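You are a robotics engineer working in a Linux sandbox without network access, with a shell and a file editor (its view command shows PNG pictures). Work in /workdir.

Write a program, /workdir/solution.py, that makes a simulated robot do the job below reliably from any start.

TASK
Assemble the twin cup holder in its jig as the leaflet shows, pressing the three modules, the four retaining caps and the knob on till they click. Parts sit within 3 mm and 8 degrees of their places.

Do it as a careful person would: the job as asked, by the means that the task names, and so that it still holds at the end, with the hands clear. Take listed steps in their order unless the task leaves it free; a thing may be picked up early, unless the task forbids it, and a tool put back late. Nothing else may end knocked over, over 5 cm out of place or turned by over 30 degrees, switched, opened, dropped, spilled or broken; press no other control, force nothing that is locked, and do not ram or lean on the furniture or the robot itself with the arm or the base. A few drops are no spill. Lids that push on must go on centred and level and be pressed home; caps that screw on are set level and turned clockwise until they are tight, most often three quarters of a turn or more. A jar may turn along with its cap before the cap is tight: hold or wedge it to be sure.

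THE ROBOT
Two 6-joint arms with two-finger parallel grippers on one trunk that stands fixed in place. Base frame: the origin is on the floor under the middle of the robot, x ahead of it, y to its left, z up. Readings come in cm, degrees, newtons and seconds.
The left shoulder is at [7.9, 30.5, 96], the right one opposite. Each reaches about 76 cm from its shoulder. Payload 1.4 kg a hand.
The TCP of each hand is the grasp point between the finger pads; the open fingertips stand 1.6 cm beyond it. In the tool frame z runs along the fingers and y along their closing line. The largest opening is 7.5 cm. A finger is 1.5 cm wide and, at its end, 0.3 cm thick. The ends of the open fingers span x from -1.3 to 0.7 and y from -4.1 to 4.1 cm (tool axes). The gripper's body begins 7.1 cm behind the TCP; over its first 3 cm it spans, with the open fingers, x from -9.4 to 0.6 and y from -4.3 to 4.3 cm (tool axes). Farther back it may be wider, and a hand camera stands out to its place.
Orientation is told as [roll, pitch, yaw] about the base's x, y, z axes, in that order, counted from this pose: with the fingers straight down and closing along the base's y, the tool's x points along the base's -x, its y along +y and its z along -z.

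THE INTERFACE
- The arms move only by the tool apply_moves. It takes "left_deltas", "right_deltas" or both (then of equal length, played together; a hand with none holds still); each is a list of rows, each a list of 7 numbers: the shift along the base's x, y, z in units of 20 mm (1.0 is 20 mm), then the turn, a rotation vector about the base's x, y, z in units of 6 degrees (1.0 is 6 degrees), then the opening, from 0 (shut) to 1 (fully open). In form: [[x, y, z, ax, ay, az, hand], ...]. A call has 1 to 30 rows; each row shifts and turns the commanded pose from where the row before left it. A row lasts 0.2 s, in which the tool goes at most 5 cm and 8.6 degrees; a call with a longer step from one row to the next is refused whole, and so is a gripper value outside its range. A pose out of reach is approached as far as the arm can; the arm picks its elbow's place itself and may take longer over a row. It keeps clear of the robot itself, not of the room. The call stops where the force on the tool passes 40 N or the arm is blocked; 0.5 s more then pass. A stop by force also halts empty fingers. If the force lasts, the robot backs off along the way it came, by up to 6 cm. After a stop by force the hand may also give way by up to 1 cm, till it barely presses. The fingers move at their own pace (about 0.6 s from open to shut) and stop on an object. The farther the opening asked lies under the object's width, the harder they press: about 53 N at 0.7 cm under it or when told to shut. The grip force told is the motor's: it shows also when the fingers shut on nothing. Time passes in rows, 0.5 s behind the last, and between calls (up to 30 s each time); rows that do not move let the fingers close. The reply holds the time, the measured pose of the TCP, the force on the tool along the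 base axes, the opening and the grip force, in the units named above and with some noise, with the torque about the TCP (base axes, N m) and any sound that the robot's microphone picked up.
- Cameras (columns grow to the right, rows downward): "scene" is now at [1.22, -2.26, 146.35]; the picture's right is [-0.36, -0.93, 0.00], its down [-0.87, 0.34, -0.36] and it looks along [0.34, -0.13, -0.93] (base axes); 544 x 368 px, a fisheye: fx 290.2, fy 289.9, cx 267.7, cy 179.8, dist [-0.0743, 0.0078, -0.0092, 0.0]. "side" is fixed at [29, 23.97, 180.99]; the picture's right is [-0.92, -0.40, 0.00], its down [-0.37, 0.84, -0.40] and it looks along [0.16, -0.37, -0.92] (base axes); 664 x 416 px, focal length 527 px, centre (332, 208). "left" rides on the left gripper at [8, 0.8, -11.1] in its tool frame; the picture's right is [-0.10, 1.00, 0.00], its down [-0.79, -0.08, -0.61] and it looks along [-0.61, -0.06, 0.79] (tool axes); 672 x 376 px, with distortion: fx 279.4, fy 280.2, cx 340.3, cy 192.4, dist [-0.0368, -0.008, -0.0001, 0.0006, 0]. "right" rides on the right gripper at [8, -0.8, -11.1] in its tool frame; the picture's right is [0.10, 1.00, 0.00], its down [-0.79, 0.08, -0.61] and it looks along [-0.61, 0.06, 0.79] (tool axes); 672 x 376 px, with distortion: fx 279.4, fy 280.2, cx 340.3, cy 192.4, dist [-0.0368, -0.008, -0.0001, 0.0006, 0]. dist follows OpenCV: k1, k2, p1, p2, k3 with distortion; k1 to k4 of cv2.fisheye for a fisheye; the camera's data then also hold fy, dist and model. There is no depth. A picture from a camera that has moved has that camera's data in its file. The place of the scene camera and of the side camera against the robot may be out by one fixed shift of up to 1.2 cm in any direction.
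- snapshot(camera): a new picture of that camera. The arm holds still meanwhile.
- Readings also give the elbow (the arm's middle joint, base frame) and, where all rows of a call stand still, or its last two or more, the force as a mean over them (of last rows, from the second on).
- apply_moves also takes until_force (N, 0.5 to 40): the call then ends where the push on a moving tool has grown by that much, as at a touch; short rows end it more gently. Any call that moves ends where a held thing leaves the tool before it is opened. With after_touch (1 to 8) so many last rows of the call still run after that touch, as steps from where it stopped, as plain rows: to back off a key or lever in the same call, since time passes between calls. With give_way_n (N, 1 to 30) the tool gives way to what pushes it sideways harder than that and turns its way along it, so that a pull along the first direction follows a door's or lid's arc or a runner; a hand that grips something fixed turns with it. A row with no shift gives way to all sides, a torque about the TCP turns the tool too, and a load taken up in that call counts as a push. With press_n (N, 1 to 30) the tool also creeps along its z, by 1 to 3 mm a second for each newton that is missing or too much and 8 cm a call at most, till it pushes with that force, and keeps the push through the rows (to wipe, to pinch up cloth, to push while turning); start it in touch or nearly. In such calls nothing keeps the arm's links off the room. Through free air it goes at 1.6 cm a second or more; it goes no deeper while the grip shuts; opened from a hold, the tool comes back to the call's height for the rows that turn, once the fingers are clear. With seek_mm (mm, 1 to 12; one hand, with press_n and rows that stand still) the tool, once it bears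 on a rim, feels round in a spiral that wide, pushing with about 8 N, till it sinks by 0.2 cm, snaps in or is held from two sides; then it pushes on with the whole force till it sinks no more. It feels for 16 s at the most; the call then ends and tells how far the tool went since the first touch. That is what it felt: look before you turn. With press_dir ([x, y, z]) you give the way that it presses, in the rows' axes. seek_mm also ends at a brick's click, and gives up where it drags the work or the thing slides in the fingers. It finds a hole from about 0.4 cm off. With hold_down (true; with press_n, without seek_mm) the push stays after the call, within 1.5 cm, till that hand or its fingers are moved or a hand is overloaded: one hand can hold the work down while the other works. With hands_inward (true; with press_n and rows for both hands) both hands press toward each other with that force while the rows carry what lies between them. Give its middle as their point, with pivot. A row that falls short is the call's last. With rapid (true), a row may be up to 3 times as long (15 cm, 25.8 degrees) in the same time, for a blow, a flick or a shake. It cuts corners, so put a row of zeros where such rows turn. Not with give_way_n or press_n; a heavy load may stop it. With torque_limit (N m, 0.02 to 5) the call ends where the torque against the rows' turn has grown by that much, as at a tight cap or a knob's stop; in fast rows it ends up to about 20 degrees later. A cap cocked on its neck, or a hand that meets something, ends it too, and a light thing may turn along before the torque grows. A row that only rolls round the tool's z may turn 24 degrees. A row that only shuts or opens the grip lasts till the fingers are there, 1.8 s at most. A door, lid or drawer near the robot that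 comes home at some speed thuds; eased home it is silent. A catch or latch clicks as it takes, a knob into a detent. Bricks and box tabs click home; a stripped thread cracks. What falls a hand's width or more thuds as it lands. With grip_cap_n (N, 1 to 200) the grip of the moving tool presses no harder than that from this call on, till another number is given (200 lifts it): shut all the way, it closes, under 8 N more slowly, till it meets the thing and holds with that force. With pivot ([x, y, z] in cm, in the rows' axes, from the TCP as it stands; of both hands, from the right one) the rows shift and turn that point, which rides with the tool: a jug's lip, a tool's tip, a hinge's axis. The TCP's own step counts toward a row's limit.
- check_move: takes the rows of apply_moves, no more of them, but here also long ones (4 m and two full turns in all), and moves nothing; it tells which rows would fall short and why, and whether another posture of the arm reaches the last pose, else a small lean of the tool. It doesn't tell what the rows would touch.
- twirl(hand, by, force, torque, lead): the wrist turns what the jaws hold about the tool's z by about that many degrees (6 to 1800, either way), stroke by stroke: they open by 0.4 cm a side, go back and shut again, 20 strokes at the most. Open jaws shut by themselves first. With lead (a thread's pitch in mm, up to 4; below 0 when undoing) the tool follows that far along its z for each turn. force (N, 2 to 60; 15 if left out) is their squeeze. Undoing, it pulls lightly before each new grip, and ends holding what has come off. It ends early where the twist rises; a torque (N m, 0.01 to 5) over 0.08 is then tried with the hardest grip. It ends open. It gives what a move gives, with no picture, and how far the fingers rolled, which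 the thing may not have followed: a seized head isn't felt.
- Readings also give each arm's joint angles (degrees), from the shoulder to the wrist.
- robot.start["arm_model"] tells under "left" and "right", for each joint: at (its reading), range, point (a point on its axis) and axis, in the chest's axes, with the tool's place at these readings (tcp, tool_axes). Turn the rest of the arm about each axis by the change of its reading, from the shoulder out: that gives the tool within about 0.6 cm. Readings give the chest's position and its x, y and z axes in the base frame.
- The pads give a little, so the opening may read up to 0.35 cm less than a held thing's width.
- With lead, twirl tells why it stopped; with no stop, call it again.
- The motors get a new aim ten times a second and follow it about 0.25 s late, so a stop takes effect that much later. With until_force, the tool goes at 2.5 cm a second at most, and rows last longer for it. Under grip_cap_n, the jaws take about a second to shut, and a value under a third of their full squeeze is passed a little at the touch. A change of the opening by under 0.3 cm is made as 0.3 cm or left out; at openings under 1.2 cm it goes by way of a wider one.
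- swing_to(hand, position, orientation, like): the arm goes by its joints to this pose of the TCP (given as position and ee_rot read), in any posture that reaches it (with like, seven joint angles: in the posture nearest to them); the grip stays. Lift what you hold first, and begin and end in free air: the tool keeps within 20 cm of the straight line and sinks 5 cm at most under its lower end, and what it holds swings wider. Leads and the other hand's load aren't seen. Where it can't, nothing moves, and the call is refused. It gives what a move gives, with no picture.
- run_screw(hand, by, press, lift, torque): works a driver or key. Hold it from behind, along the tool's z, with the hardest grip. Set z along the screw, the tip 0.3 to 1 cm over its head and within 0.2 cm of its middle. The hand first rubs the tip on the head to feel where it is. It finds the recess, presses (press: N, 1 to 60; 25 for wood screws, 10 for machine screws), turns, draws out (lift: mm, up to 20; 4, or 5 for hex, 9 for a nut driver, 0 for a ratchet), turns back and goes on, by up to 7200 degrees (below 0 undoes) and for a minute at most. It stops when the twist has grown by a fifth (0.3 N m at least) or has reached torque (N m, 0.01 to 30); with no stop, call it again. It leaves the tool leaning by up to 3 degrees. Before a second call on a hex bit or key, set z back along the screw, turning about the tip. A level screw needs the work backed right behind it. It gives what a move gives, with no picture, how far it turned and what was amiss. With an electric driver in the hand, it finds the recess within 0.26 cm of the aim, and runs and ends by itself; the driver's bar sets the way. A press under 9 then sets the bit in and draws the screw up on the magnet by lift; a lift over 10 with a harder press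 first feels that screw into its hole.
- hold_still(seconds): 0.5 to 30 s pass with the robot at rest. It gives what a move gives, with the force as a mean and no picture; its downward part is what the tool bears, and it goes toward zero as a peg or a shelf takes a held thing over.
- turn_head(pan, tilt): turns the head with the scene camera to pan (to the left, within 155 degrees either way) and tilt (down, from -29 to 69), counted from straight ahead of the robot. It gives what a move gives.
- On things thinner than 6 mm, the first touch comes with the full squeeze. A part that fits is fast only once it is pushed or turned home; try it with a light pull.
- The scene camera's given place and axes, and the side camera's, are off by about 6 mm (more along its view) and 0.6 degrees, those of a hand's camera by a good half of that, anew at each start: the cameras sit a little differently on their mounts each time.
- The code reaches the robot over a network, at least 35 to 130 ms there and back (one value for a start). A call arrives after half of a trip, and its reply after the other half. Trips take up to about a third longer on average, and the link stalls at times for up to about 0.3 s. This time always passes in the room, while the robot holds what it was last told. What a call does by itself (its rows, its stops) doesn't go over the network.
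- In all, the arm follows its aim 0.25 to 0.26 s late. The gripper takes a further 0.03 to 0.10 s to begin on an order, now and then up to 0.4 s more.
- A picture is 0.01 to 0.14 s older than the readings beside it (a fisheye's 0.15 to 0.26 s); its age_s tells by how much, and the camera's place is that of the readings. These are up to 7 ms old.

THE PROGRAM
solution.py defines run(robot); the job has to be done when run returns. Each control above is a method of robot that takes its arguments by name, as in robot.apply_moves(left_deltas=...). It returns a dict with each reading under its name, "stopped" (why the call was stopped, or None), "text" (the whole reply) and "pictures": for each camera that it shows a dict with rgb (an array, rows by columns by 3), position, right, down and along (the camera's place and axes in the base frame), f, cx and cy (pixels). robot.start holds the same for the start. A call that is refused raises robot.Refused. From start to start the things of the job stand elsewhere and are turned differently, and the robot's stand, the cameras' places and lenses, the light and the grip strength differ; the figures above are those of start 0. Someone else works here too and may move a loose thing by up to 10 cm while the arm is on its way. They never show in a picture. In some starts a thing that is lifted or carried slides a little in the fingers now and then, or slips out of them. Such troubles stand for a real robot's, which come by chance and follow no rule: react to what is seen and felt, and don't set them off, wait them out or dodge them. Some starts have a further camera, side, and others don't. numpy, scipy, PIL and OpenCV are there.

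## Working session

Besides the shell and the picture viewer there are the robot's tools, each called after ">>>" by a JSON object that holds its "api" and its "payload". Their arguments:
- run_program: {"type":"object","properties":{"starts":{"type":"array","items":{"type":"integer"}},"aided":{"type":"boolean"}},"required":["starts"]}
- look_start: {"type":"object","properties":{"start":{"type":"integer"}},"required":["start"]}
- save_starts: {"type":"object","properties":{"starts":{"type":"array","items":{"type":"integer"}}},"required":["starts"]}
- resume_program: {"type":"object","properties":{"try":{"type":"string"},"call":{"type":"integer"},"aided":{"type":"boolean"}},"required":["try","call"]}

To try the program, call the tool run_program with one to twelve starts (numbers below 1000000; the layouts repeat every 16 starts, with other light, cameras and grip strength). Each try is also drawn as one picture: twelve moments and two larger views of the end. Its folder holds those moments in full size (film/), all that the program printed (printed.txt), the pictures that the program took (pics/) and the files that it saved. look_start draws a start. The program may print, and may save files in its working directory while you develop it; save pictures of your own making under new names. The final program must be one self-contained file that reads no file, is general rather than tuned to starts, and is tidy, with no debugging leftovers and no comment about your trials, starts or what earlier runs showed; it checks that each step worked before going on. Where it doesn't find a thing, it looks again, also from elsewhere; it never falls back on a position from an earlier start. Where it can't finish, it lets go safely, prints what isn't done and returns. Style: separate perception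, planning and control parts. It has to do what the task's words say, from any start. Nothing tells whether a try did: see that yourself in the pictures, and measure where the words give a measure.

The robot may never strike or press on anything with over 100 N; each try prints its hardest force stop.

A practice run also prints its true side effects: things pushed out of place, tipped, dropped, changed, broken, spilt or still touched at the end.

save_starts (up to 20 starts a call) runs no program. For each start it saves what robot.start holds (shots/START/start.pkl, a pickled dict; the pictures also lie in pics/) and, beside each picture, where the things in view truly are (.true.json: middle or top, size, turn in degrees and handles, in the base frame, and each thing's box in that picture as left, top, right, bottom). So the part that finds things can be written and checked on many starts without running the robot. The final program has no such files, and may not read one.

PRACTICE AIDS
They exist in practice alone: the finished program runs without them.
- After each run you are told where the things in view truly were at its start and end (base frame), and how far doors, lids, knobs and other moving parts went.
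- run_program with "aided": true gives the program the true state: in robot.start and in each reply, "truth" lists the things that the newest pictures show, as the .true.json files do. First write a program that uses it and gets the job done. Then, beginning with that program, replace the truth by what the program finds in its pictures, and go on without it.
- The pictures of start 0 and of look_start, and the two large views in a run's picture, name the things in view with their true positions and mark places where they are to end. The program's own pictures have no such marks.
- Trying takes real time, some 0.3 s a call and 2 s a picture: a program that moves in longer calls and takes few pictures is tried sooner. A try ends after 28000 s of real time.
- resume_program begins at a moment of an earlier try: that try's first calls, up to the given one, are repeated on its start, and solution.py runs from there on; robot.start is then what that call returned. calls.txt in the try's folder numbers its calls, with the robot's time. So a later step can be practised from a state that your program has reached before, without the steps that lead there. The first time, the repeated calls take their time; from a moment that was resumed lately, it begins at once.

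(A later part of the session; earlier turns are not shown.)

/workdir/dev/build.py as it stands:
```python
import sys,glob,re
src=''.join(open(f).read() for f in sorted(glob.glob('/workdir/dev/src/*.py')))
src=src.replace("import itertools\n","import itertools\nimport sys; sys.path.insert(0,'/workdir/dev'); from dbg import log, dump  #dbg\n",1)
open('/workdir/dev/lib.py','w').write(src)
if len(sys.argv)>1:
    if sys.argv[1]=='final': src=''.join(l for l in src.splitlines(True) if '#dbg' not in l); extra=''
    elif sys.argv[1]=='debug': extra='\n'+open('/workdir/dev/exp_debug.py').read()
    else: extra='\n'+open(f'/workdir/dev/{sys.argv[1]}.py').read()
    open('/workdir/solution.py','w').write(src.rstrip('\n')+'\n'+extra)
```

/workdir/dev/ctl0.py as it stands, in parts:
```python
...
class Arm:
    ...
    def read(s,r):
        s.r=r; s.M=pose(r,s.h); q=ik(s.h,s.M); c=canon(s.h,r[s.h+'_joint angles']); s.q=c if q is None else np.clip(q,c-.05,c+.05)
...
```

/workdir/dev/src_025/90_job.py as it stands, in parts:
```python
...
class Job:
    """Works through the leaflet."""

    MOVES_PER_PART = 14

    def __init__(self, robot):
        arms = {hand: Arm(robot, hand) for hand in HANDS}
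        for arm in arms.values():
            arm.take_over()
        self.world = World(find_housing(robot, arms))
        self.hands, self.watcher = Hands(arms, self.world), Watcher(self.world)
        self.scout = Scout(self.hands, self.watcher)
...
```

```bash
cd /workdir/dev; cat src/70_arm.py src/72_hands.py
```

```text
# ======================================================================================
# Control: one arm
# ======================================================================================

class Setback(Exception):
    """A step did not work out as planned."""


class Halted(Setback):
    """A move was stopped before its end."""


class Impasse(Exception):
    """The job can't be carried on."""


class Arm:
    """Moves one arm by its joints, aiming past each target by what the joint's friction holds back."""

    def __init__(self, robot, hand):
        self.robot, self.hand = robot, hand
        self.grip, self.trend = MAX_OPENING, np.zeros(6)
        self.friction = np.array([0.37, 1.6, 1.0, 0.85, 0.7, 0.75])
        self.droop, self.lessons = np.array([0.0, -0.3, 0.0, -0.12, 0.0, 0.05]), np.zeros(6)
        self.reply = self.q = self.width = self.aim = None
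        self.clicks, self.random = 0, np.random.default_rng(0)
        self._read(robot.start)
        mount = fit_camera_mount(Picture(robot.start["pictures"][hand]), camera_mount(hand), self.width)
        self.calibration = Calibration(hand, mount)

    @property
    def tool(self):
        return self.calibration.tool(self.q, self.trend)

    def _read(self, reply):
        """Takes the joint angles from a reply, refined by the finer figures of the tool's pose."""
        side, angles = SIDE[self.hand], reply[self.hand + "_joint angles"]
        q = np.array([-side * angles[0], angles[1], angles[3], angles[4], side * (angles[5] - 90), side * angles[6]])
        rotation = Rotation.from_euler("xyz", reply[self.hand + "_ee_rot"], degrees=True).as_matrix() @ FINGERS_DOWN
        points, axes, _, tool = joint_axes(self.hand, q)
        scale = np.repeat([3.0, 1.0], 3)
        slopes = np.c_[np.cross(axes, tool[:3, 3] - points) * DEG, axes] * scale
        error = gap(pose(rotation, reply[self.hand + "_position"]), tool) * scale
        q = q + np.linalg.solve(slopes @ slopes.T + np.eye(6), slopes @ error)
        if self.q is not None:
            self.trend = np.clip(self.trend + np.where(np.abs(q - self.q) > 0.1, (q - self.q) / 0.2, 0), -1, 1)
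        self.reply, self.q, self.width = reply, q, reply[self.hand + "_width"]
        self._listen(reply)

    def _listen(self, reply):
        self.clicks += any(sound in str(reply.get("heard", "")) for sound in ("snap", "click"))

    def take_over(self):
        """Sets the robot's commanded pose to where the arm is, so that it is known from here on."""
        self.aim = within_limits(self.q + self.droop, 2)
        tool = forward(self.hand, self.aim)
        angles = Rotation.from_matrix(tool[:3, :3] @ FINGERS_DOWN).as_euler("xyz", degrees=True)
        try:
            self._read(self.robot.swing_to(hand=self.hand, position=tool[:3, 3].tolist(), orientation=angles.tolist(),
                                           like=list(self.reply[self.hand + "_joint angles"])))
        except self.robot.Refused as refusal:
            log('  REFUSED', refusal)  #dbg
            self.aim = self.q

    def send(self, aims):
        """Commands the joint aims, one a row."""
        rows = []
        for aim in within_limits(aims, 2):
            step = gap(forward(self.hand, aim), forward(self.hand, self.aim))
            count = int(max(norm(step[:3]) / 4.9, norm(step[3:]) / 8.5)) + 1
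            rows += [[*(step / count / np.repeat([2, 6], 3)).tolist(), self.grip / MAX_OPENING]] * count
            self.aim = aim
        for first in range(0, len(rows), 30):
            try:
                self._read(self.robot.apply_moves(**{self.hand + "_deltas": rows[first:first + 30]}))
                reason = self.reply["stopped"] or "out of reach" * ("out of reach" in self.reply["text"])
            except self.robot.Refused as refusal:
                reason = str(refusal)
            for key in self.reply: (key in ('stopped', 'text', 't', 'truth', 'pictures') or key.startswith(('left_', 'right_', 'chest', 'head ', 'hardest', 'stops so', 'left joints', 'right joints', 'stopped'))) or log('  TEXT', key, self.reply[key])  #dbg
            if reason:
                log('  HALT', reason, self.aim - self.q)  #dbg
                self.take_over()
                raise Halted(reason)

    def aims_for(self, targets):
        """The aims that draw the joints through the targets; a joint at rest is left in balance."""
        here, aims = self.q, []
        drag = np.zeros(6)
        for target in targets:
            moving = np.abs(target - here) > 0.02
            drag = np.where(moving, np.sign(target - here), drag)
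            here = np.where(moving, target, here)
            aims.append(here + self.droop + drag * self.friction)
        return aims

    def follow(self, targets, rest=1, free=False):
        """Runs through the joint targets, one a row, and rests for some rows. In free air it learns the friction."""
        start, aims = self.q, self.aims_for(targets)
        self.send(aims + aims[-1:] * rest)
        if free and rest:
            lead = self.aim - targets[-1] - self.droop
            path = np.array([start, *targets])
            run = np.sign(lead) * (targets[-1] - path)
            clear = (run.max(0) > 1.0) & (run.min(0) > -0.02) & (np.abs(lead) > 0.1)
            rate = clear * np.maximum(1 / (4 + self.lessons), 0.06)
            short = np.clip(targets[-1] - self.q, -0.6, 0.6)
            self.friction, self.droop = self.friction + rate * short * np.sign(lead), self.droop + rate * short
            self.lessons += clear

    def glide(self, waypoints, rest=1, pace=1.0, free=False):
        """Moves smoothly through the joint waypoints."""
        path = np.array([self.q, *within_limits(waypoints)])
        tools = forward(self.hand, path)
        steps = gap(tools[1:], tools[:-1])
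        rows = np.max([norm(steps[:, :3], axis=1) / 4, norm(steps[:, 3:], axis=1) / 7,
                       np.abs(np.diff(path, axis=0)).max(1) / 7], axis=0) / pace
        marks = np.r_[0, np.cumsum(rows + 1e-6)]
        count = int(marks[-1] + min(2.0, 2 * marks[-1])) + 1
        speed = np.minimum(np.minimum(np.arange(1, count + 1), np.arange(count, 0, -1)), 3)
        places = np.cumsum(speed) / speed.sum() * marks[-1]
        self.follow(np.stack([np.interp(places, marks, joint) for joint in path.T], 1), rest, free)

    def readings_for(self, tools):
        """The joint readings along a way of tool poses, with the play that the way takes up."""
        rough = self.calibration.readings(tools, self.trend)
        trend = np.clip(self.trend + (rough - self.calibration.readings(self.tool, self.trend)) / 0.2, -1, 1)
        return self.calibration.readings(tools, trend)

    def slide(self, tool, pace=0.3, free=False):
        """Moves the tool straight to a pose."""
        self.glide(self.readings_for(straight(self.tool, tool)), 1, pace, free)

    def rise(self, height):
        """Lifts the tool, and makes up for what the soft joints fall short of that."""
        goal = lifted(self.tool, height)
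        self.slide(goal, 0.4)
        for _ in range(2):
            if goal[2, 3] - self.tool[2, 3] > 0.8:
                self.slide(lifted(goal, (goal[2, 3] - self.tool[2, 3]) / 2), 0.4)

    def wrist_step(self, point, offset, yaw=0.0):
        """The step of shoulder and wrist that shifts a point on the tool and turns it about the vertical."""
        points, axes, _, tool = joint_axes(self.hand, self.q + self.calibration.values[9:15])
        slopes = np.c_[np.cross(axes, carry(tool, point) - points) * DEG, axes[:, 2]]
        step = np.zeros(6)
        step[[1, 3, 4, 5]] = np.linalg.solve(slopes[[1, 3, 4, 5]].T, np.r_[offset, yaw])
        return step

    def trim(self, held, goal, tolerance=0.1, tries=8):
        """Brings a frame that rides on the tool to a pose, with the joints that move most finely."""
        extra = np.zeros(6)
        for _ in range(tries):
            error = gap(goal, self.tool @ held)
            if norm(error[:3]) > 1.0 or norm(error[3:5]) > 1.8:
                self.slide(goal @ inverse(held), 0.15)
                continue
            if np.abs(error[:3] * (1, 1, 0.4)).max() < tolerance and abs(error[5]) < 0.7:
                return True
            step = self.wrist_step(held[:3, 3], error[:3], error[5])
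            step *= np.abs(step) > np.array([0, 1.6, 0, 1.2, 1.6, 0]) * tolerance + (0, 0, 0, 0, 0, 0.4)
            start = self.q
            self.send([self.aims_for([start + step])[0] + extra * (extra * step > 0)] * 2)
            log('    trim', step[[1, 3, 4, 5]], self.q - start)  #dbg
            stuck = (step != 0) & (np.abs(self.q - start) < 0.05)
            extra = np.where(stuck, extra * (extra * step > 0) + 0.15 * np.sign(step), 0)
        return False

    def arc(self, tool, point, height):
        """The pose that a tool pose becomes when the shoulder alone raises a point on it by a height."""
        points, axes, _, _ = joint_axes(self.hand, self.calibration.readings(tool) + self.calibration.values[9:15])
        centre = points[1] + self.calibration.values[:3]
        angle = height / np.cross(axes[1], carry(tool, point) - centre)[2] / DEG
        return shift(*centre) @ pose(turn(axes[1] * angle)) @ shift(*-centre) @ tool

    def lower(self, point, depth, force=0.0):
        """Lowers a point on the tool with the shoulder alone, while friction holds the other joints."""
        step = self.wrist_step(point, -depth * Z_AXIS) * np.eye(6)[1]
        shares = np.linspace(0, 1, int(abs(depth) / 0.3) + 3)[1:]
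        self.push([self.q + step * share for share in shares], np.outer(shares ** 3, -force * Z_AXIS), point)

    def push(self, targets, forces, point, rest=1):
        """Runs through the joint targets while a point on the tool puts the forces (N) on what it touches."""
        aims = [aim + torques_for(self.hand, q, force, carry(forward(self.hand, q), point)) / STIFFNESS
                for aim, q, force in zip(self.aims_for(targets), targets, forces)]
        self.send(aims + aims[-1:] * rest)

    def stir(self, point, radius, force, yaw=0.0):
        """Rubs a point on the tool round in a widening circle with the wrist, while it presses down."""
        angles = np.arange(1, 17) * 45.0 + self.random.uniform(0, 360)
        sizes = np.interp(np.arange(16), (0, 10, 14, 15), (0.4, 1, 1, 0))
        steps = [self.wrist_step(point, rot(2, angle) @ X_AXIS * radius * size, yaw * size * np.sin(0.6 * angle * DEG))
                 for angle, size in zip(angles, sizes)]
        targets = self.q + np.array(steps) * (0, 0, 0, 1, 1, 1) + np.outer(np.arange(1, 17), np.eye(6)[1]) * 0.025
        self.push(targets, [-force * Z_AXIS] * len(targets), point)

    def press(self, point, forces, home):
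        """Presses down with a point on the tool, harder and harder, till something clicks; tells whether it did.

        It gives up once the point has sunk past the level at which the click is due.
        """
        before, last = self.clicks, 3.0
        try:
            for force in forces:
                target = self.q + self.wrist_step(point, -0.1 * Z_AXIS) * np.eye(6)[1]
                self.push([target] * 3, np.outer(np.linspace(last, force, 4)[1:], -Z_AXIS), point)
                last = force
                log(' press', force, carry(self.tool, point)[2] - HOUSING_TOP + 0.022 * force, self.reply[self.hand + '_wrist_force'], self.clicks - before, self.aim - self.q)  #dbg
                if self.clicks > before or carry(self.tool, point)[2] + LINK_GIVE * force < home - 0.6:
                    break
            self.push([self.q] * 3, np.outer((0.6, 0.3, 0.0), -last * Z_AXIS), point, 0)
            self.relax()
        except Halted:
            pass
        return self.clicks > before

        self.grip = float(np.clip(opening, 0, MAX_OPENING))
        with suppress(Halted):      # the fingers move even if the arm can't hold its aim
            self.send([self.aim])

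    def relax(self):
        """Takes all push out of the arm, without moving it."""
        self.send([self.q + self.droop])

    def settle(self):
        """Gives the arm a moment to come to rest."""
        self.send([self.aim] * 6)

    def look(self):
        """A picture from the hand's camera, placed by the calibration."""
        reply = self.robot.snapshot(camera=self.hand)
        self._listen(reply)
        picture = Picture(reply["pictures"][self.hand])
        self.place(picture)
        picture.cover_hand(self.tool, self.width)
        return picture

    def place(self, picture):
        picture.pose = self.tool @ self.calibration.camera()


# ======================================================================================
# Control: both arms, and looking about
# ======================================================================================

class Hands:
    """Moves the two arms over the bench, one at a time."""

    def __init__(self, arms, world):
        self.arms, self.world = arms, world

    @property
    def clicks(self):
        return sum(arm.clicks for arm in self.arms.values())

    def space(self, without=None):
        return Space(self.world, {hand: arm.calibration for hand, arm in self.arms.items()}, without)

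    def _go(self, arm, tool, hold=None):
        load = carry(hold.pose, hold.part.kind.shape.skin[::5]) if hold else np.zeros((0, 3))
        arm.calibration.local = np.eye(4)
        arm.glide(transit(self.space(hold and hold.part), arm.hand, arm.tool, tool, max(arm.width, arm.grip), load),
                  free=True)

    def _get_clear(self, arm, opening):
        """Lifts the hand till its fingers can go to an opening without meeting anything."""
        relief, widths = self.space().relief, np.linspace(arm.width, opening, 9)
        for _ in range(2):
            spare = relief.clearance(finger_points(np.array([arm.tool] * len(widths)), widths), Relief.NEAR).min()
            if spare < 0.3:
                arm.rise(min(1.5 - spare, HOVER))

    def park(self, but=None):
        for arm in self.arms.values():
            if arm is not but and norm(arm.tool[:3, 3] - PARK[arm.hand][:3, 3]) > 5:
                self._go(arm, PARK[arm.hand])

    def travel(self, arm, tool, hold=None, opening=None):
        """Brings one hand to a pose, with the other out of its way."""
        self.park(but=arm)
        if opening not in (None, arm.grip):
            self._get_clear(arm, opening)
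            arm.grip = opening
        self._go(arm, tool, hold)

    def face(self, point, distance, bearing=0.0, lean=0.0, hands=HANDS):
        """Brings a hand's camera to look at a point; gives that arm, or None if none can."""
        space, options = self.space(), []
        for hand in hands:
            cost, tool = viewpoint(space, hand, point, distance, bearing, lean)
            options.append((cost + norm(self.arms[hand].tool[:3, 3] - point) / 15, hand, tool))
        cost, hand, tool = min(options, key=lambda option: option[0])
        if cost >= NEVER:
            return None
        try:
            self.travel(self.arms[hand], tool, opening=MAX_OPENING)
        except Halted:
            self.world.failures.append((hand, tool))
            return None
        return self.arms[hand]


def find_housing(robot, arms):
    """The housing's pose. Each arm whose camera shows it gets its first calibration from that."""
    pictures = {camera: Picture(data) for camera, data in robot.start["pictures"].items()}
    for hand, arm in arms.items():
        arm.place(pictures[hand])
        pictures[hand].cover_hand(arm.tool, arm.width)
    for pan in (0, -30, 30, -15, None):
        fits = {camera: fit for camera, picture in pictures.items() if (fit := discover_housing(picture))}
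        if fits:
            break
        if pan is None:
            raise Impasse("the housing is nowhere to be seen")
        robot.turn_head(pan=pan, tilt=60)
        for arm in arms.values():
            arm.glide([arm.calibration.readings(pose(attitude(pan - 20 * SIDE[arm.hand], 20), PARK[arm.hand][:3, 3]))])
        pictures = {hand: arm.look() for hand, arm in arms.items()}
        pictures["scene"] = Picture(robot.snapshot(camera="scene")["pictures"]["scene"])
    housing = agreed_housing(fits)
    for hand, arm in arms.items():
        if hand in fits and norm(fits[hand].pose[:3, 3] - housing[:3, 3]) < 8:
            arm.calibration.learn(arm.q, arm.trend, pictures[hand], fits[hand], housing)
    return housing


class Scout:
    """Looks about with the hands' cameras, to calibrate the arms and to find the parts."""

    HOUSING_VIEWS = ((30, 0, 10), (22, 60, 5), (22, 0, 35), (22, -60, 5), (26, 30, 20), (26, -30, 20), (34, 0, 25))
    SPOTS = [(x, y) for k, y in enumerate((-10, 6, 21)) for x in (-36, -21, -6, 9, 24)[::(-1) ** k]]

    def __init__(self, hands, watcher):
        self.hands, self.watcher, self.world = hands, watcher, hands.world

    def calibrate(self, hand):
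        good = 0
        for view in self.HOUSING_VIEWS:
            arm = self.hands.face(self.world.housing[:3, 3], *view, hands=[hand])
            good += bool(arm) and self.watcher.anchor(arm, arm.look(), doubt=1.0 if arm.calibration.views else 2.5)
            if good == 4:
                return
        if good < 2:
            raise Impasse(f"the {hand} hand's camera can't make out the housing")

    def _photograph(self, survey, spot, distance, bearing=0.0, lean=0.0, hands=HANDS):
        arm = self.hands.face(spot, distance, bearing, lean, hands)
        if arm:
            picture = arm.look()
            self.watcher.anchor(arm, picture)
            survey.add(picture, spot)

    def sweep(self, offset=(0, 0), bearing=0.0, first=False):
        """Pictures of the whole bench, each spot taken by the nearer hand."""
        survey = Survey(self.world)
        spots = [carry(self.world.housing, (x + offset[0], y + offset[1], TABLE_Z - HOUSING_TOP)) for x, y in self.SPOTS]
        for hand in HANDS:
            if first:
                self.calibrate(hand)
            for spot in spots:
                if hand == min(HANDS, key=lambda h: norm(spot - BASE[h])):
                    self._photograph(survey, spot, 33, bearing, hands=[hand])
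        return survey

    def take_stock(self):
        """Calibrates the arms and finds the parts."""
        survey = self.sweep(first=True)
        if not all([survey.complete(kind) for kind in LARGEST_FIRST]):
            survey.views += self.sweep((5, -4), 30).views
            for kind in LARGEST_FIRST:
                survey.complete(kind)

    def _search_housing(self, kind, place, floor):
        """Looks for a missing part on and in the housing, above all near a place."""
        survey, middle = HousingSurvey(self.world), self.world.housing[:3, 3]
        spot = middle + np.clip((place - middle) * (1, 1, 0), -5, 5)
        for bearing, lean in ((0, 0), (60, -10), (-60, -10)):
            self._photograph(survey, spot, 24, bearing, lean)
        return survey.complete(kind, True, floor)

    def search(self, kind, place=None):
        """Looks for a missing part: about the place where it was last, on the housing, then over the whole bench."""
        survey, housing = Survey(self.world), self.world.housing
        for bearing in () if place is None else (0, 60, -60):
            self._photograph(survey, np.r_[place[:2], TABLE_Z], 30, bearing)
            for other in LARGEST_FIRST:
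                survey.complete(other, True, 0.6)
            if not self.world.missing(kind):
                return
        over = place is not None and (np.abs(carry(inverse(housing), place)[:2]) < (14, 8)).all()
        if over and self._search_housing(kind, place, 0.7):
            return
        for offset, bearing, floor, aloft in (((0, 0), -30, 0.55, 0.7), ((5, -4), 30, 0.4, 0.38)):
            survey.views += self.sweep(offset, bearing).views
            if survey.complete(kind, True, floor) or self._search_housing(kind, housing[:3, 3], aloft):
                return

    def inspect(self, part):
        """Looks at a part from several sides, till it is clear which way round it lies."""
        for bearing in (0, 70, -70):
            if part.certainty < 0.2 and (arm := self.hands.face(part.middle, 20, bearing, 20)):
                self.watcher.locate(arm, part)
        part.certainty = max(part.certainty, 0.2)
```

```bash
cd /workdir/runs; for s in 118 166 182; do echo == $s; grep -E "FAR|plan|SETBACK|cand|dragged| on |STOCK|END|locate" 026_start$s/out.txt | awk 'f||/STOCK/{f=1;print}' | cut -c1-190 | head -50; done
```

```text
== 118
67 STOCK []
67 FAR grip finger 73.95
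67 plan grip finger left drag lean 70 70 cost 48.20 place None .00 pad [.70 -.40 6.80]
104   locate grip finger #20  .74 1.00 .25 [-.08 -.14 -.47 -.55 .22 -1.40]
111  on 2.50 [-.10 .27 -.30 .02 .31 -.04]
112  dragged 1.00 [-1.85 1.60 -.38 .60 -.01 .38] [-7.74 4.60 -.00]
114  dragged 1.00 [-3.82 2.46 -.41 -.02 .50 .69] [-7.74 4.60 -.00]
115  dragged 1.00 [-6.29 4.24 -1.88 .65 2.40 1.23] [-7.74 4.60 -.00]
122   cand grip finger .79 .38 [-30.13 18.45 -5.43] False
122   cand grip finger .73 .34 [-27.96 27.02 -5.18] False
122 FAR grip finger 67.08
126 END
== 166
66 STOCK []
66 FAR grip finger 73.19
66 plan grip finger left drag lean 70 70 cost 48.16 place None .00 pad [.70 -.36 6.80]
102   locate grip finger #20  .72 1.00 .30 [-.11 -.02 -.48 -.72 .12 -.10]
109  on 2.50 [-.16 .20 -.41 -.08 -.02 .25]
111  dragged 1.00 [-1.83 1.53 -.31 .37 .08 .64] [-7.77 4.55 -.00]
112  dragged 1.00 [-3.72 2.24 -.29 .08 .19 .37] [-7.77 4.55 -.00]
114  dragged 1.00 [-6.29 4.08 -1.85 .56 2.79 1.28] [-7.77 4.55 -.00]
121   cand grip finger .77 .49 [-30.62 18.45 -5.40] False
121   cand grip finger .69 .28 [-28.34 27.68 -5.23] False
121 FAR grip finger 66.29
124 END
== 182
68 STOCK []
68 FAR grip finger 73.66
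68 plan grip finger left drag lean 70 70 cost 45.90 place None .00 pad [1.68 -.04 6.71]
106   locate grip finger #20  .71 .46 .30 [.72 -.28 -.54 -.54 .18 26.43]
106 plan grip finger left drag lean 70 70 cost 47.79 place None .00 pad [.70 -.35 6.79]
108   locate grip finger #21  .69 1.00 .30 [.09 -.07 -.39 -.66 -.25 .12]
114  on 2.50 [-.38 .13 -.27 .27 .61 .04]
115  dragged 1.00 [-2.14 1.47 -.31 .44 .17 .32] [-7.76 4.56 -.00]
117  dragged 1.00 [-4.06 2.42 -.34 .08 .62 .16] [-7.76 4.56 -.00]
119  dragged 1.00 [-5.84 3.47 -.35 .06 .71 .18] [-7.76 4.56 -.00]
120  dragged 1.00 [-7.67 4.45 -.38 -.13 .79 .05] [-7.76 4.56 -.00]
128   cand grip finger .79 .28 [-32.07 16.41 -5.06] False
128   cand grip finger .66 .26 [-28.20 27.88 -5.25] False
128 FAR grip finger 67.56
131 END
```

```bash
cd /workdir/dev; cat sm.py; cat dv.py | head -40; ls ../runs/026_start118; grep -n "BASE" src/25_robot.py | head
```

```text
"""python sm.py RUN: one-line-per-start summary"""
import sys,glob,re
for d in sorted(glob.glob(f'/workdir/runs/{sys.argv[1]}_*')):
    out=[]; att=0; plans=0
    for l in open(d+'/out.txt'):
        w=l.split()
        if len(w)<2: continue
        if w[1]=='plan': plans+=1
        if w[1]=='ATTEMPT': att+=1
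        if w[1]=='DONE': out.append(f'{w[2][:2]}{plans}/{att}'); att=plans=0
        if w[1]=='SETBACK': out.append(f'<{w[0]} '+re.sub(r'.*\(.(.*).\)',r'\1',l.strip())[:44]+'>')
        if w[1]=='HALT': out.append(f'<{w[0]} HALT {" ".join(w[2:5])}>')
        if w[1] in('CRASH','END','REFUSED'): out.append(w[1]+w[0])
    print(d.split('/')[-1],*out)
"""Development helpers."""
import sys; sys.path.insert(0,'/workdir/dev')
from lib import *
from shots import shots
import rec, pickle, time
np.set_printoptions(precision=2,suppress=True,linewidth=170)
def gam(im,g=0.6): return (255*(im/255.)**g).astype('u1')
def save(im,f='/tmp/a.png'): cv2.imwrite(f,np.ascontiguousarray(im[...,::-1]))
def told(r,h): return pose(Rotation.from_euler('xyz',r[h+'_ee_rot'],degrees=True).as_matrix()@FINGERS_DOWN,r[h+'_position'])
def tiles(ims,cols):
    ims=list(ims)
    while len(ims)%cols: ims.append(ims[0]*0)
    return np.vstack([np.hstack(ims[i:i+cols]) for i in range(0,len(ims),cols)])
def crop(pic,centre,half,size=300,marks=(),text='',g=.7):
    """zoomed crop round a 3-D point; marks: list of (points3d, colour)"""
    c=pic.project(np.array(centre,float)); w=half*280/norm(centre-pic.pose[:3,3]); k=size/(2*w)
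    M=np.array([[k,0,size/2-k*c[0]],[0,k,size/2-k*c[1]]]); im=cv2.warpAffine(gam(pic.rgb,g),M,(size,size),flags=cv2.INTER_CUBIC)
    for P,col in marks:
        if len(P):
            for u in pic.project(P)@M[:,:2].T+M[:,2]:
                if np.abs(u).max()<5000: cv2.circle(im,(int(u[0]*8),int(u[1]*8)),8,col,-1,cv2.LINE_AA,3)
    for i,t in enumerate(text.split('\n')): cv2.putText(im,t,(3,12+13*i),0,.42,(255,255,0),1,cv2.LINE_AA)
    return im
def marks(pic,shape,where,col=(255,0,255),others=()): return (carry(where,shape.points[edges_in_view(pic,shape,where,others)]),col)
def upright(pic,centre,half,size=300,marks=(),text='',g=.7,up=(0,0,1),gain=1.):
    """virtual pinhole view aimed at a 3-D point, with 'up' upward"""
    centre=np.array(centre,float); e=pic.pose[:3,3]; z=unit(centre-e); x=unit(np.cross(z,up)); y=np.cross(z,x); d=norm(centre-e)
    u=(np.arange(size)-size/2+.5)/size*2*half; P=centre+u[None,:,None]*x+u[:,None,None]*y
    im=gam(np.clip(pic.sample(pic.rgb,pic.project(P),cv2.INTER_CUBIC)*gain,0,255),g)
    for Q,col in marks:
        if len(Q):
            v=np.asarray(Q)-e; v=np.c_[v@x,v@y]/(v@z)[:,None]*d/half*size/2+size/2-.5
            for w in v:
                if np.abs(w).max()<5000: cv2.circle(im,(int(w[0]*8),int(w[1]*8)),7,col,-1,cv2.LINE_AA,3)
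    for i,t in enumerate(text.split('\n')): cv2.putText(im,t,(3,12+13*i),0,.42,(255,255,0),1,cv2.LINE_AA)
    return im
def escore(pic,shape,where,others=(),cap=.08,mean=False):
    i=edges_in_view(pic,shape,where,others)
    if len(i)<2: return 0.
    px,n=pic.normals(carry(where,shape.points[i]),shape.tangents[i]@where[:3,:3].T)
calls.txt
film
film.png
log.pkl
out.txt
pics
printed.txt
solution.py
state_50.pkl
state_64.pkl
8:BASE = {hand: np.array([6.0, 30.0 * side, 96.0]) for hand, side in SIDE.items()}
26:    p1 = BASE[hand] + plane[..., 0] * SHOULDER_OUT
45:    centre = tool[..., :3, 3] - palm @ np.array([-TCP_OUT, 0, -HAND]) - BASE[hand]
71:    return np.stack([BASE[hand] + 0 * p1, p1, p2, p3, p4, p4], -2), axes, wrist, tool
```

```bash
cd /workdir/dev; cp -r src src_026; sed -i 's/MOVES_PER_PART = 14/MOVES_PER_PART = 24/' src/90_job.py; echo '{"all":null}' > cfg.json; python build.py debug; python -c "import ast;ast.parse(open('/workdir/solution.py').read())"; df -h /workdir | tail -1; du -sh ../runs
```

```text
/dev/vda        252G   15G   67G  18% /
13G	../runs
```

>>> {"api": "run_program", "payload": {"starts": [198,214,89,101,97,88,95,92,98,99], "aided": true}}

```text
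start 198: the program ran to its end; ended at 1570 s after 980 calls; force stops 0; side effects: none; picture: runs/027_start198/film.png
truly, at the start (base frame, cm): blue well mat middle [39.7, 9.4, 74.4], turned 21.0 degrees; white light ring middle [63.9, 6.7, 74.4], turned -122.0 degrees; blue well mat middle [54.1, 21.6, 74.4], turned -161.0 degrees; white light ring middle [67.9, -38.9, 74.4], turned -164.0 degrees; orange grip finger middle [44.5, 24.5, 75.4], turned -53.0 degrees; orange grip finger middle [79.3, 16.4, 75.4], turned -174.0 degrees; orange grip finger middle [56.7, 29.3, 75.4], turned 147.0 degrees; orange grip finger middle [47.8, 7.2, 75.4], turned -16.0 degrees; orange grip finger middle [54.6, 13.8, 75.4], turned -83.0 degrees; orange grip finger middle [72.5, 16.5, 75.4], turned 11.0 degrees; black trim bezel middle [66.1, -14.0, 74.4], turned -96.0 degrees; black charger module middle [39.6, -10.3, 75.0], turned 28.0 degrees; yellow lamp module middle [41.6, -31.4, 74.7], turned 120.0 degrees; green dimmer module middle [51.4, -37.1, 74.9], turned -135.0 degrees; silver dimmer knob middle [37.8, -26.5, 74.7], turned 71.0 degrees; white retaining cap middle [49.5, -26.8, 74.6], turned -178.0 degrees
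truly, at the end (base frame, cm): blue well mat middle [50.3, -6.9, 75.3], turned -91.0 degrees; white light ring middle [50.5, -6.7, 80.4], turned 90.0 degrees; blue well mat middle [50.3, -18.3, 75.3], turned 90.0 degrees; white light ring middle [50.4, -18.2, 80.4], turned -179.0 degrees; orange grip finger middle [54.7, -18.3, 79.3], turned 0.0 degrees; orange grip finger middle [50.4, -2.6, 79.3], turned 90.0 degrees; orange grip finger middle [54.7, -6.8, 79.3], turned 0.0 degrees; orange grip finger middle [46.2, -6.8, 79.3], turned 179.0 degrees; orange grip finger middle [46.2, -18.2, 79.3], turned -180.0 degrees; orange grip finger middle [50.4, -22.5, 79.3], turned -90.0 degrees; black trim bezel middle [50.4, -12.6, 81.2], turned -90.0 degrees; black charger module middle [46.4, -12.5, 79.9], turned 90.0 degrees; yellow lamp module middle [50.4, -12.5, 79.3], turned -90.0 degrees; green dimmer module middle [54.5, -12.5, 80.2], turned 90.0 degrees; silver dimmer knob middle [54.5, -12.5, 82.5], turned -68.0 degrees; white retaining cap middle [54.8, -22.5, 82.3], turned 165.0 degrees

start 214: the program ran to its end; ended at 1728 s after 1054 calls; force stops 0; side effects: none; picture: runs/027_start214/film.png
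truly, at the start (base frame, cm): blue well mat middle [39.7, 9.4, 74.4], turned 21.0 degrees; white light ring middle [63.9, 6.7, 74.4], turned -122.0 degrees; blue well mat middle [54.1, 21.6, 74.4], turned -161.0 degrees; white light ring middle [67.9, -38.9, 74.4], turned -164.0 degrees; orange grip finger middle [44.5, 24.5, 75.4], turned -53.0 degrees; orange grip finger middle [79.3, 16.4, 75.4], turned -174.0 degrees; orange grip finger middle [56.7, 29.3, 75.4], turned 147.0 degrees; orange grip finger middle [47.8, 7.2, 75.4], turned -16.0 degrees; orange grip finger middle [54.6, 13.8, 75.4], turned -83.0 degrees; orange grip finger middle [72.5, 16.5, 75.4], turned 11.0 degrees; black trim bezel middle [66.1, -14.0, 74.4], turned -96.0 degrees; black charger module middle [39.6, -10.3, 75.0], turned 28.0 degrees; yellow lamp module middle [41.6, -31.4, 74.7], turned 120.0 degrees; green dimmer module middle [51.4, -37.1, 74.9], turned -135.0 degrees; silver dimmer knob middle [37.8, -26.5, 74.7], turned 71.0 degrees; white retaining cap middle [49.5, -26.8, 74.6], turned -178.0 degrees
truly, at the end (base frame, cm): blue well mat middle [50.4, -6.9, 75.3], turned -90.0 degrees; white light ring middle [50.3, -6.8, 80.4], turned 145.0 degrees; blue well mat middle [50.3, -18.3, 75.3], turned 91.0 degrees; white light ring middle [50.4, -18.2, 80.4], turned -121.0 degrees; orange grip finger middle [54.7, -18.2, 79.3], turned 0.0 degrees; orange grip finger middle [50.5, -2.6, 79.3], turned 89.0 degrees; orange grip finger middle [54.7, -6.8, 79.3], turned 0.0 degrees; orange grip finger middle [46.2, -6.8, 79.3], turned -180.0 degrees; orange grip finger middle [46.2, -18.3, 79.3], turned 180.0 degrees; orange grip finger middle [50.5, -22.5, 79.3], turned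 -90.0 degrees; black trim bezel middle [50.4, -12.6, 81.2], turned -90.0 degrees; black charger module middle [46.4, -12.5, 79.9], turned -90.0 degrees; yellow lamp module middle [50.5, -12.5, 79.3], turned 90.0 degrees; green dimmer module middle [54.5, -12.5, 80.2], turned 0.0 degrees; silver dimmer knob middle [54.5, -12.5, 82.5], turned -68.0 degrees; white retaining cap middle [54.8, -22.5, 82.3], turned 164.0 degrees

start 89: the program ran to its end; ended at 1551 s after 975 calls; force stops 0; side effects: none; picture: runs/027_start89/film.png
truly, at the start (base frame, cm): blue well mat middle [41.7, 28.4, 74.4], turned -108.0 degrees; white light ring middle [63.3, 11.9, 74.4], turned -108.0 degrees; blue well mat middle [51.3, 5.7, 74.4], turned -81.0 degrees; white light ring middle [68.7, -41.0, 74.4], turned -107.0 degrees; orange grip finger middle [43.7, 15.0, 75.4], turned -116.0 degrees; orange grip finger middle [72.2, 14.7, 75.4], turned -94.0 degrees; orange grip finger middle [35.6, -3.9, 75.4], turned 40.0 degrees; orange grip finger middle [41.6, 8.5, 75.4], turned 21.0 degrees; orange grip finger middle [49.9, 18.9, 75.4], turned -27.0 degrees; orange grip finger middle [69.1, 21.0, 75.4], turned -127.0 degrees; black trim bezel middle [67.1, -10.7, 74.4], turned -89.0 degrees; black charger module middle [37.6, -23.0, 75.0], turned 110.0 degrees; yellow lamp module middle [55.0, -34.1, 74.7], turned -10.0 degrees; green dimmer module middle [38.7, -17.0, 74.9], turned -122.0 degrees; silver dimmer knob middle [38.8, -11.7, 74.7], turned -23.0 degrees; white retaining cap middle [73.4, -27.5, 74.6], turned 120.0 degrees
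truly, at the end (base frame, cm): blue well mat middle [50.5, -18.3, 75.3], turned 93.0 degrees; white light ring middle [50.5, -6.9, 80.4], turned -124.0 degrees; blue well mat middle [50.4, -6.8, 75.3], turned -91.0 degrees; white light ring middle [50.5, -18.3, 80.4], turned -63.0 degrees; orange grip finger middle [46.3, -6.9, 79.3], turned 180.0 degrees; orange grip finger middle [54.8, -18.3, 79.3], turned 1.0 degrees; orange grip finger middle [50.5, -22.6, 79.3], turned -90.0 degrees; orange grip finger middle [50.5, -2.6, 79.3], turned 90.0 degrees; orange grip finger middle [46.3, -18.3, 79.3], turned 180.0 degrees; orange grip finger middle [54.8, -6.9, 79.3], turned 0.0 degrees; black trim bezel middle [50.6, -12.6, 81.2], turned -90.0 degrees; black charger module middle [46.5, -12.6, 79.9], turned 90.0 degrees; yellow lamp module middle [50.5, -12.6, 79.3], turned 90.0 degrees; green dimmer module middle [54.6, -12.6, 80.2], turned 90.0 degrees; silver dimmer knob middle [54.6, -12.6, 82.5], turned 25.0 degrees; white retaining cap middle [46.1, -2.6, 82.3], turned 90.0 degrees

start 101: the program ran to its end; ended at 1544 s after 1015 calls; force stops 0; side effects: none; picture: runs/027_start101/film.png
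truly, at the start (base frame, cm): blue well mat middle [37.2, -23.5, 74.4], turned -62.0 degrees; white light ring middle [66.8, 10.4, 74.4], turned -88.0 degrees; blue well mat middle [79.1, 15.6, 74.4], turned 156.0 degrees; white light ring middle [68.7, -38.1, 74.4], turned 156.0 degrees; orange grip finger middle [71.4, 19.4, 75.4], turned 69.0 degrees; orange grip finger middle [47.8, 1.7, 75.4], turned -8.0 degrees; orange grip finger middle [52.1, 9.4, 75.4], turned 137.0 degrees; orange grip finger middle [40.3, 11.5, 75.4], turned -95.0 degrees; orange grip finger middle [51.8, 28.2, 75.4], turned 139.0 degrees; orange grip finger middle [46.0, 12.3, 75.4], turned -112.0 degrees; black trim bezel middle [68.9, -12.0, 74.4], turned -86.0 degrees; black charger module middle [51.6, -32.6, 75.0], turned -48.0 degrees; yellow lamp module middle [53.5, -39.8, 74.7], turned 68.0 degrees; green dimmer module middle [45.6, -31.8, 74.9], turned 124.0 degrees; silver dimmer knob middle [57.8, -30.3, 74.7], turned 120.0 degrees; white retaining cap middle [38.0, -9.4, 74.6], turned -24.0 degrees
truly, at the end (base frame, cm): blue well mat middle [50.4, -18.3, 75.3], turned -89.0 degrees; white light ring middle [50.6, -6.8, 80.4], turned 160.0 degrees; blue well mat middle [50.5, -6.9, 75.3], turned 89.0 degrees; white light ring middle [50.5, -18.2, 80.4], turned -155.0 degrees; orange grip finger middle [54.7, -18.3, 79.3], turned 0.0 degrees; orange grip finger middle [46.2, -18.3, 79.3], turned 179.0 degrees; orange grip finger middle [46.3, -6.9, 79.3], turned 180.0 degrees; orange grip finger middle [50.4, -22.5, 79.3], turned -90.0 degrees; orange grip finger middle [54.7, -6.9, 79.3], turned 0.0 degrees; orange grip finger middle [50.5, -2.7, 79.3], turned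 90.0 degrees; black trim bezel middle [50.6, -12.6, 81.2], turned -90.0 degrees; black charger module middle [46.5, -12.6, 79.9], turned 90.0 degrees; yellow lamp module middle [50.5, -12.6, 79.3], turned -90.0 degrees; green dimmer module middle [54.5, -12.6, 80.2], turned 180.0 degrees; silver dimmer knob middle [54.5, -12.6, 82.5], turned 133.0 degrees; white retaining cap middle [46.2, -2.5, 82.3], turned -70.0 degrees

start 97: the program ran to its end; ended at 772 s after 466 calls; force stops 0; side effects: ch grip3 on the floor; picture: runs/027_start97/film.png
truly, at the start (base frame, cm): blue well mat middle [52.7, 19.7, 74.4], turned -85.0 degrees; white light ring middle [68.5, 12.0, 74.4], turned -90.0 degrees; blue well mat middle [42.3, 11.9, 74.4], turned 90.0 degrees; white light ring middle [65.6, -27.3, 74.4], turned 68.0 degrees; orange grip finger middle [41.3, -2.7, 75.4], turned -108.0 degrees; orange grip finger middle [35.4, -4.4, 75.4], turned -163.0 degrees; orange grip finger middle [75.5, 7.9, 75.4], turned -80.0 degrees; orange grip finger middle [69.3, 23.7, 75.4], turned 29.0 degrees; orange grip finger middle [35.2, 23.7, 75.4], turned 108.0 degrees; orange grip finger middle [60.9, 25.9, 75.4], turned -124.0 degrees; black trim bezel middle [66.3, -7.3, 74.4], turned -96.0 degrees; black charger module middle [37.8, -21.5, 75.0], turned -143.0 degrees; yellow lamp module middle [41.8, -7.8, 74.7], turned -59.0 degrees; green dimmer module middle [49.6, -25.7, 74.9], turned 59.0 degrees; silver dimmer knob middle [52.4, -37.9, 74.7], turned -86.0 degrees; white retaining cap middle [44.6, -26.1, 74.6], turned 121.0 degrees
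truly, at the end (base frame, cm): blue well mat middle [50.5, -13.2, 75.3], turned 91.0 degrees; white light ring middle [68.5, 12.1, 74.4], turned -91.0 degrees; blue well mat middle [50.4, -1.8, 75.3], turned 91.0 degrees; white light ring middle [65.6, -27.3, 74.4], turned 68.0 degrees; orange grip finger middle [46.3, -13.2, 79.3], turned -179.0 degrees; orange grip finger middle [46.2, -1.8, 79.3], turned -179.0 degrees; orange grip finger middle [50.6, -17.4, 79.3], turned -91.0 degrees; orange grip finger middle [19.5, 44.2, 1.2], turned -10.0 degrees; orange grip finger middle [50.4, 2.5, 79.3], turned 90.0 degrees; orange grip finger middle [54.8, -13.1, 79.3], turned 0.0 degrees; black trim bezel middle [66.3, -7.3, 74.4], turned -96.0 degrees; black charger module middle [37.8, -21.5, 75.0], turned -143.0 degrees; yellow lamp module middle [41.8, -7.8, 74.7], turned -59.0 degrees; green dimmer module middle [49.6, -25.7, 74.9], turned 59.0 degrees; silver dimmer knob middle [52.4, -37.9, 74.7], turned -86.0 degrees; white retaining cap middle [44.6, -26.1, 74.6], turned 121.0 degrees
                 ~~~~~~~~~~~~~~~^^^^^^
  File "solution.py", line 3091, in _next_part
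    raise Impasse(f"a {kind.name} is nowhere to be seen")
<run_path>.Impasse: a grip finger is nowhere to be seen

start 88: the program ran to its end; ended at 1545 s after 964 calls; force stops 0; side effects: none; picture: runs/027_start88/film.png
truly, at the start (base frame, cm): blue well mat middle [38.6, 7.1, 74.4], turned -65.0 degrees; white light ring middle [69.1, 10.1, 74.4], turned -169.0 degrees; blue well mat middle [55.7, 7.1, 74.4], turned -65.0 degrees; white light ring middle [69.0, -32.9, 74.4], turned -81.0 degrees; orange grip finger middle [41.7, -13.2, 75.4], turned 95.0 degrees; orange grip finger middle [36.0, -0.4, 75.4], turned -2.0 degrees; orange grip finger middle [39.1, 15.0, 75.4], turned 7.0 degrees; orange grip finger middle [58.9, 18.2, 75.4], turned 16.0 degrees; orange grip finger middle [54.6, 24.2, 75.4], turned 57.0 degrees; orange grip finger middle [53.5, 17.5, 75.4], turned -11.0 degrees; black trim bezel middle [67.1, -13.2, 74.4], turned -98.0 degrees; black charger module middle [49.9, -33.4, 75.0], turned 29.0 degrees; yellow lamp module middle [76.8, -42.1, 74.7], turned -16.0 degrees; green dimmer module middle [45.2, -40.3, 74.9], turned -177.0 degrees; silver dimmer knob middle [57.2, -33.3, 74.7], turned -70.0 degrees; white retaining cap middle [35.7, -27.4, 74.6], turned 17.0 degrees
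truly, at the end (base frame, cm): blue well mat middle [50.6, -18.3, 75.3], turned -89.0 degrees; white light ring middle [50.5, -18.2, 80.4], turned 55.0 degrees; blue well mat middle [50.5, -6.9, 75.3], turned 89.0 degrees; white light ring middle [50.5, -6.8, 80.4], turned -87.0 degrees; orange grip finger middle [46.2, -18.3, 79.3], turned 180.0 degrees; orange grip finger middle [50.4, -22.6, 79.3], turned -91.0 degrees; orange grip finger middle [46.3, -6.8, 79.3], turned 179.0 degrees; orange grip finger middle [50.6, -2.6, 79.3], turned 89.0 degrees; orange grip finger middle [54.8, -6.9, 79.3], turned 0.0 degrees; orange grip finger middle [54.7, -18.3, 79.3], turned -1.0 degrees; black trim bezel middle [50.5, -12.6, 81.2], turned -90.0 degrees; black charger module middle [46.5, -12.5, 79.9], turned -90.0 degrees; yellow lamp module middle [50.5, -12.6, 79.3], turned 90.0 degrees; green dimmer module middle [54.5, -12.6, 80.2], turned 90.0 degrees; silver dimmer knob middle [54.5, -12.6, 82.5], turned -175.0 degrees; white retaining cap middle [55.0, -2.6, 82.3], turned 46.0 degrees

start 95: the program ran to its end; ended at 2301 s after 1247 calls; force stops 0; side effects: none; picture: runs/027_start95/film.png
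truly, at the start (base frame, cm): blue well mat middle [47.5, 28.9, 74.4], turned -89.0 degrees; white light ring middle [64.0, 6.8, 74.4], turned -94.0 degrees; blue well mat middle [49.0, 12.1, 74.4], turned -89.0 degrees; white light ring middle [57.8, -32.5, 74.4], turned -91.0 degrees; orange grip finger middle [46.8, 3.7, 75.4], turned -155.0 degrees; orange grip finger middle [53.0, 21.8, 75.4], turned -39.0 degrees; orange grip finger middle [56.5, 7.9, 75.4], turned -159.0 degrees; orange grip finger middle [61.2, 19.2, 75.4], turned -78.0 degrees; orange grip finger middle [35.5, -3.7, 75.4], turned 72.0 degrees; orange grip finger middle [41.5, 8.7, 75.4], turned -126.0 degrees; black trim bezel middle [67.2, -11.2, 74.4], turned -88.0 degrees; black charger module middle [38.3, -27.8, 75.0], turned -147.0 degrees; yellow lamp module middle [76.8, -41.1, 74.7], turned -80.0 degrees; green dimmer module middle [67.2, -36.5, 74.9], turned -16.0 degrees; silver dimmer knob middle [53.9, -40.4, 74.7], turned -88.0 degrees; white retaining cap middle [48.4, -31.6, 74.6], turned 93.0 degrees
truly, at the end (base frame, cm): blue well mat middle [50.5, -18.3, 75.3], turned 91.0 degrees; white light ring middle [50.4, -6.8, 80.4], turned 175.0 degrees; blue well mat middle [50.6, -6.8, 75.3], turned 90.0 degrees; white light ring middle [50.4, -18.2, 80.4], turned -78.0 degrees; orange grip finger middle [46.2, -6.8, 79.3], turned 180.0 degrees; orange grip finger middle [54.7, -6.8, 79.3], turned 0.0 degrees; orange grip finger middle [50.4, -2.6, 79.3], turned 90.0 degrees; orange grip finger middle [54.7, -18.2, 79.3], turned 0.0 degrees; orange grip finger middle [50.4, -22.4, 79.3], turned -90.0 degrees; orange grip finger middle [46.2, -18.2, 79.3], turned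 180.0 degrees; black trim bezel middle [50.4, -12.5, 81.2], turned -90.0 degrees; black charger module middle [46.4, -12.5, 79.9], turned 90.0 degrees; yellow lamp module middle [50.4, -12.5, 79.3], turned 90.0 degrees; green dimmer module middle [54.5, -12.5, 80.2], turned 180.0 degrees; silver dimmer knob middle [54.5, -12.5, 82.5], turned -45.0 degrees; white retaining cap middle [46.1, -2.5, 82.3], turned 88.0 degrees

start 92: the program ran to its end; ended at 2673 s after 1648 calls; force stops 1, the hardest at 40 N; side effects: none; picture: runs/027_start92/film.png
truly, at the start (base frame, cm): blue well mat middle [38.0, -17.8, 74.4], turned 104.0 degrees; white light ring middle [68.2, 9.1, 74.4], turned -98.0 degrees; blue well mat middle [40.1, 6.5, 74.4], turned 23.0 degrees; white light ring middle [59.6, -32.5, 74.4], turned -104.0 degrees; orange grip finger middle [45.4, 21.3, 75.4], turned -150.0 degrees; orange grip finger middle [35.0, 13.6, 75.4], turned 174.0 degrees; orange grip finger middle [56.8, 4.3, 75.4], turned 111.0 degrees; orange grip finger middle [50.0, 8.2, 75.4], turned -141.0 degrees; orange grip finger middle [52.8, 20.8, 75.4], turned -131.0 degrees; orange grip finger middle [59.7, 17.9, 75.4], turned 50.0 degrees; black trim bezel middle [67.0, -12.5, 74.4], turned -90.0 degrees; black charger module middle [76.3, -42.1, 75.0], turned -175.0 degrees; yellow lamp module middle [39.1, -35.4, 74.7], turned 51.0 degrees; green dimmer module middle [59.7, -42.4, 74.9], turned -147.0 degrees; silver dimmer knob middle [49.5, -31.1, 74.7], turned 63.0 degrees; white retaining cap middle [53.2, -43.7, 74.6], turned -12.0 degrees
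truly, at the end (base frame, cm): blue well mat middle [50.3, -18.3, 75.3], turned 91.0 degrees; white light ring middle [50.3, -6.8, 80.4], turned 111.0 degrees; blue well mat middle [50.4, -6.9, 75.3], turned -90.0 degrees; white light ring middle [50.4, -18.3, 80.4], turned -111.0 degrees; orange grip finger middle [54.7, -6.9, 79.3], turned 0.0 degrees; orange grip finger middle [46.2, -18.2, 79.3], turned 180.0 degrees; orange grip finger middle [46.3, -6.8, 79.3], turned 180.0 degrees; orange grip finger middle [50.5, -2.6, 79.3], turned 90.0 degrees; orange grip finger middle [54.7, -18.2, 79.3], turned 0.0 degrees; orange grip finger middle [50.4, -22.5, 79.3], turned -90.0 degrees; black trim bezel middle [50.5, -12.6, 81.2], turned -90.0 degrees; black charger module middle [46.5, -12.5, 79.9], turned -90.0 degrees; yellow lamp module middle [50.5, -12.5, 79.3], turned 90.0 degrees; green dimmer module middle [54.5, -12.5, 80.2], turned -180.0 degrees; silver dimmer knob middle [54.5, -12.5, 82.5], turned 119.0 degrees; white retaining cap middle [54.9, -2.5, 82.3], turned 48.0 degrees

start 98: the program ran to its end; ended at 1979 s after 1221 calls; force stops 0; side effects: none; picture: runs/027_start98/film.png
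truly, at the start (base frame, cm): blue well mat middle [54.7, 15.4, 74.4], turned 34.0 degrees; white light ring middle [55.9, 28.0, 74.4], turned 153.0 degrees; blue well mat middle [35.1, 17.3, 74.4], turned -4.0 degrees; white light ring middle [68.0, -25.7, 74.4], turned -137.0 degrees; orange grip finger middle [40.5, -3.7, 75.4], turned 103.0 degrees; orange grip finger middle [46.5, 7.7, 75.4], turned -63.0 degrees; orange grip finger middle [40.0, 10.3, 75.4], turned 68.0 degrees; orange grip finger middle [70.6, 25.8, 75.4], turned 95.0 degrees; orange grip finger middle [44.9, 12.1, 75.4], turned 101.0 degrees; orange grip finger middle [47.0, 20.0, 75.4], turned 103.0 degrees; black trim bezel middle [69.9, -5.5, 74.4], turned -92.0 degrees; black charger module middle [41.6, -37.4, 75.0], turned 168.0 degrees; yellow lamp module middle [59.0, -38.1, 74.7], turned -146.0 degrees; green dimmer module middle [56.0, -30.3, 74.9], turned -59.0 degrees; silver dimmer knob middle [47.7, -37.0, 74.7], turned -10.0 degrees; white retaining cap middle [39.8, -9.2, 74.6], turned 55.0 degrees
truly, at the end (base frame, cm): blue well mat middle [50.4, -1.8, 75.3], turned 91.0 degrees; white light ring middle [50.5, -1.9, 80.4], turned -165.0 degrees; blue well mat middle [50.6, -13.2, 75.3], turned -90.0 degrees; white light ring middle [50.4, -13.3, 80.4], turned -157.0 degrees; orange grip finger middle [46.3, -1.8, 79.3], turned 180.0 degrees; orange grip finger middle [46.2, -13.2, 79.3], turned 180.0 degrees; orange grip finger middle [50.6, 2.5, 79.3], turned 90.0 degrees; orange grip finger middle [54.8, -1.8, 79.3], turned 0.0 degrees; orange grip finger middle [50.4, -17.4, 79.3], turned -90.0 degrees; orange grip finger middle [54.7, -13.2, 79.3], turned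 0.0 degrees; black trim bezel middle [50.6, -7.5, 81.2], turned -90.0 degrees; black charger module middle [46.5, -7.5, 79.9], turned 90.0 degrees; yellow lamp module middle [50.5, -7.5, 79.3], turned 90.0 degrees; green dimmer module middle [54.5, -7.5, 80.2], turned 180.0 degrees; silver dimmer knob middle [54.5, -7.5, 82.5], turned -10.0 degrees; white retaining cap middle [46.1, -17.5, 82.3], turned -147.0 degrees

start 99: the program ran to its end; ended at 1575 s after 999 calls; force stops 0; side effects: none; picture: runs/027_start99/film.png
truly, at the start (base frame, cm): blue well mat middle [38.3, 19.4, 74.4], turned -147.0 degrees; white light ring middle [67.6, 8.8, 74.4], turned -82.0 degrees; blue well mat middle [48.8, 6.7, 74.4], turned -32.0 degrees; white light ring middle [41.9, -34.1, 74.4], turned 21.0 degrees; orange grip finger middle [58.1, 2.8, 75.4], turned 11.0 degrees; orange grip finger middle [54.2, 22.8, 75.4], turned -79.0 degrees; orange grip finger middle [51.5, 17.4, 75.4], turned 161.0 degrees; orange grip finger middle [57.0, 16.2, 75.4], turned 73.0 degrees; orange grip finger middle [52.8, 30.2, 75.4], turned 143.0 degrees; orange grip finger middle [71.4, 18.2, 75.4], turned -83.0 degrees; black trim bezel middle [65.4, -11.5, 74.4], turned -91.0 degrees; black charger module middle [53.4, -43.0, 75.0], turned -7.0 degrees; yellow lamp module middle [75.0, -36.3, 74.7], turned 113.0 degrees; green dimmer module middle [66.2, -34.9, 74.9], turned 122.0 degrees; silver dimmer knob middle [70.2, -29.6, 74.7], turned 156.0 degrees; white retaining cap middle [35.2, -4.0, 74.6], turned 125.0 degrees
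truly, at the end (base frame, cm): blue well mat middle [50.6, -18.2, 75.3], turned 89.0 degrees; white light ring middle [50.5, -6.8, 80.4], turned 123.0 degrees; blue well mat middle [50.4, -6.9, 75.3], turned -89.0 degrees; white light ring middle [50.5, -18.1, 80.4], turned 142.0 degrees; orange grip finger middle [46.2, -6.8, 79.3], turned 180.0 degrees; orange grip finger middle [50.4, -22.5, 79.3], turned -91.0 degrees; orange grip finger middle [46.2, -18.2, 79.3], turned 180.0 degrees; orange grip finger middle [50.5, -2.6, 79.3], turned 90.0 degrees; orange grip finger middle [54.7, -6.8, 79.3], turned 0.0 degrees; orange grip finger middle [54.7, -18.2, 79.3], turned 0.0 degrees; black trim bezel middle [50.5, -12.6, 81.2], turned -90.0 degrees; black charger module middle [46.5, -12.5, 79.9], turned -90.0 degrees; yellow lamp module middle [50.5, -12.5, 79.3], turned 90.0 degrees; green dimmer module middle [54.5, -12.5, 80.2], turned 90.0 degrees; silver dimmer knob middle [54.5, -12.5, 82.5], turned 135.0 degrees; white retaining cap middle [46.1, -2.5, 82.3], turned -40.0 degrees
```

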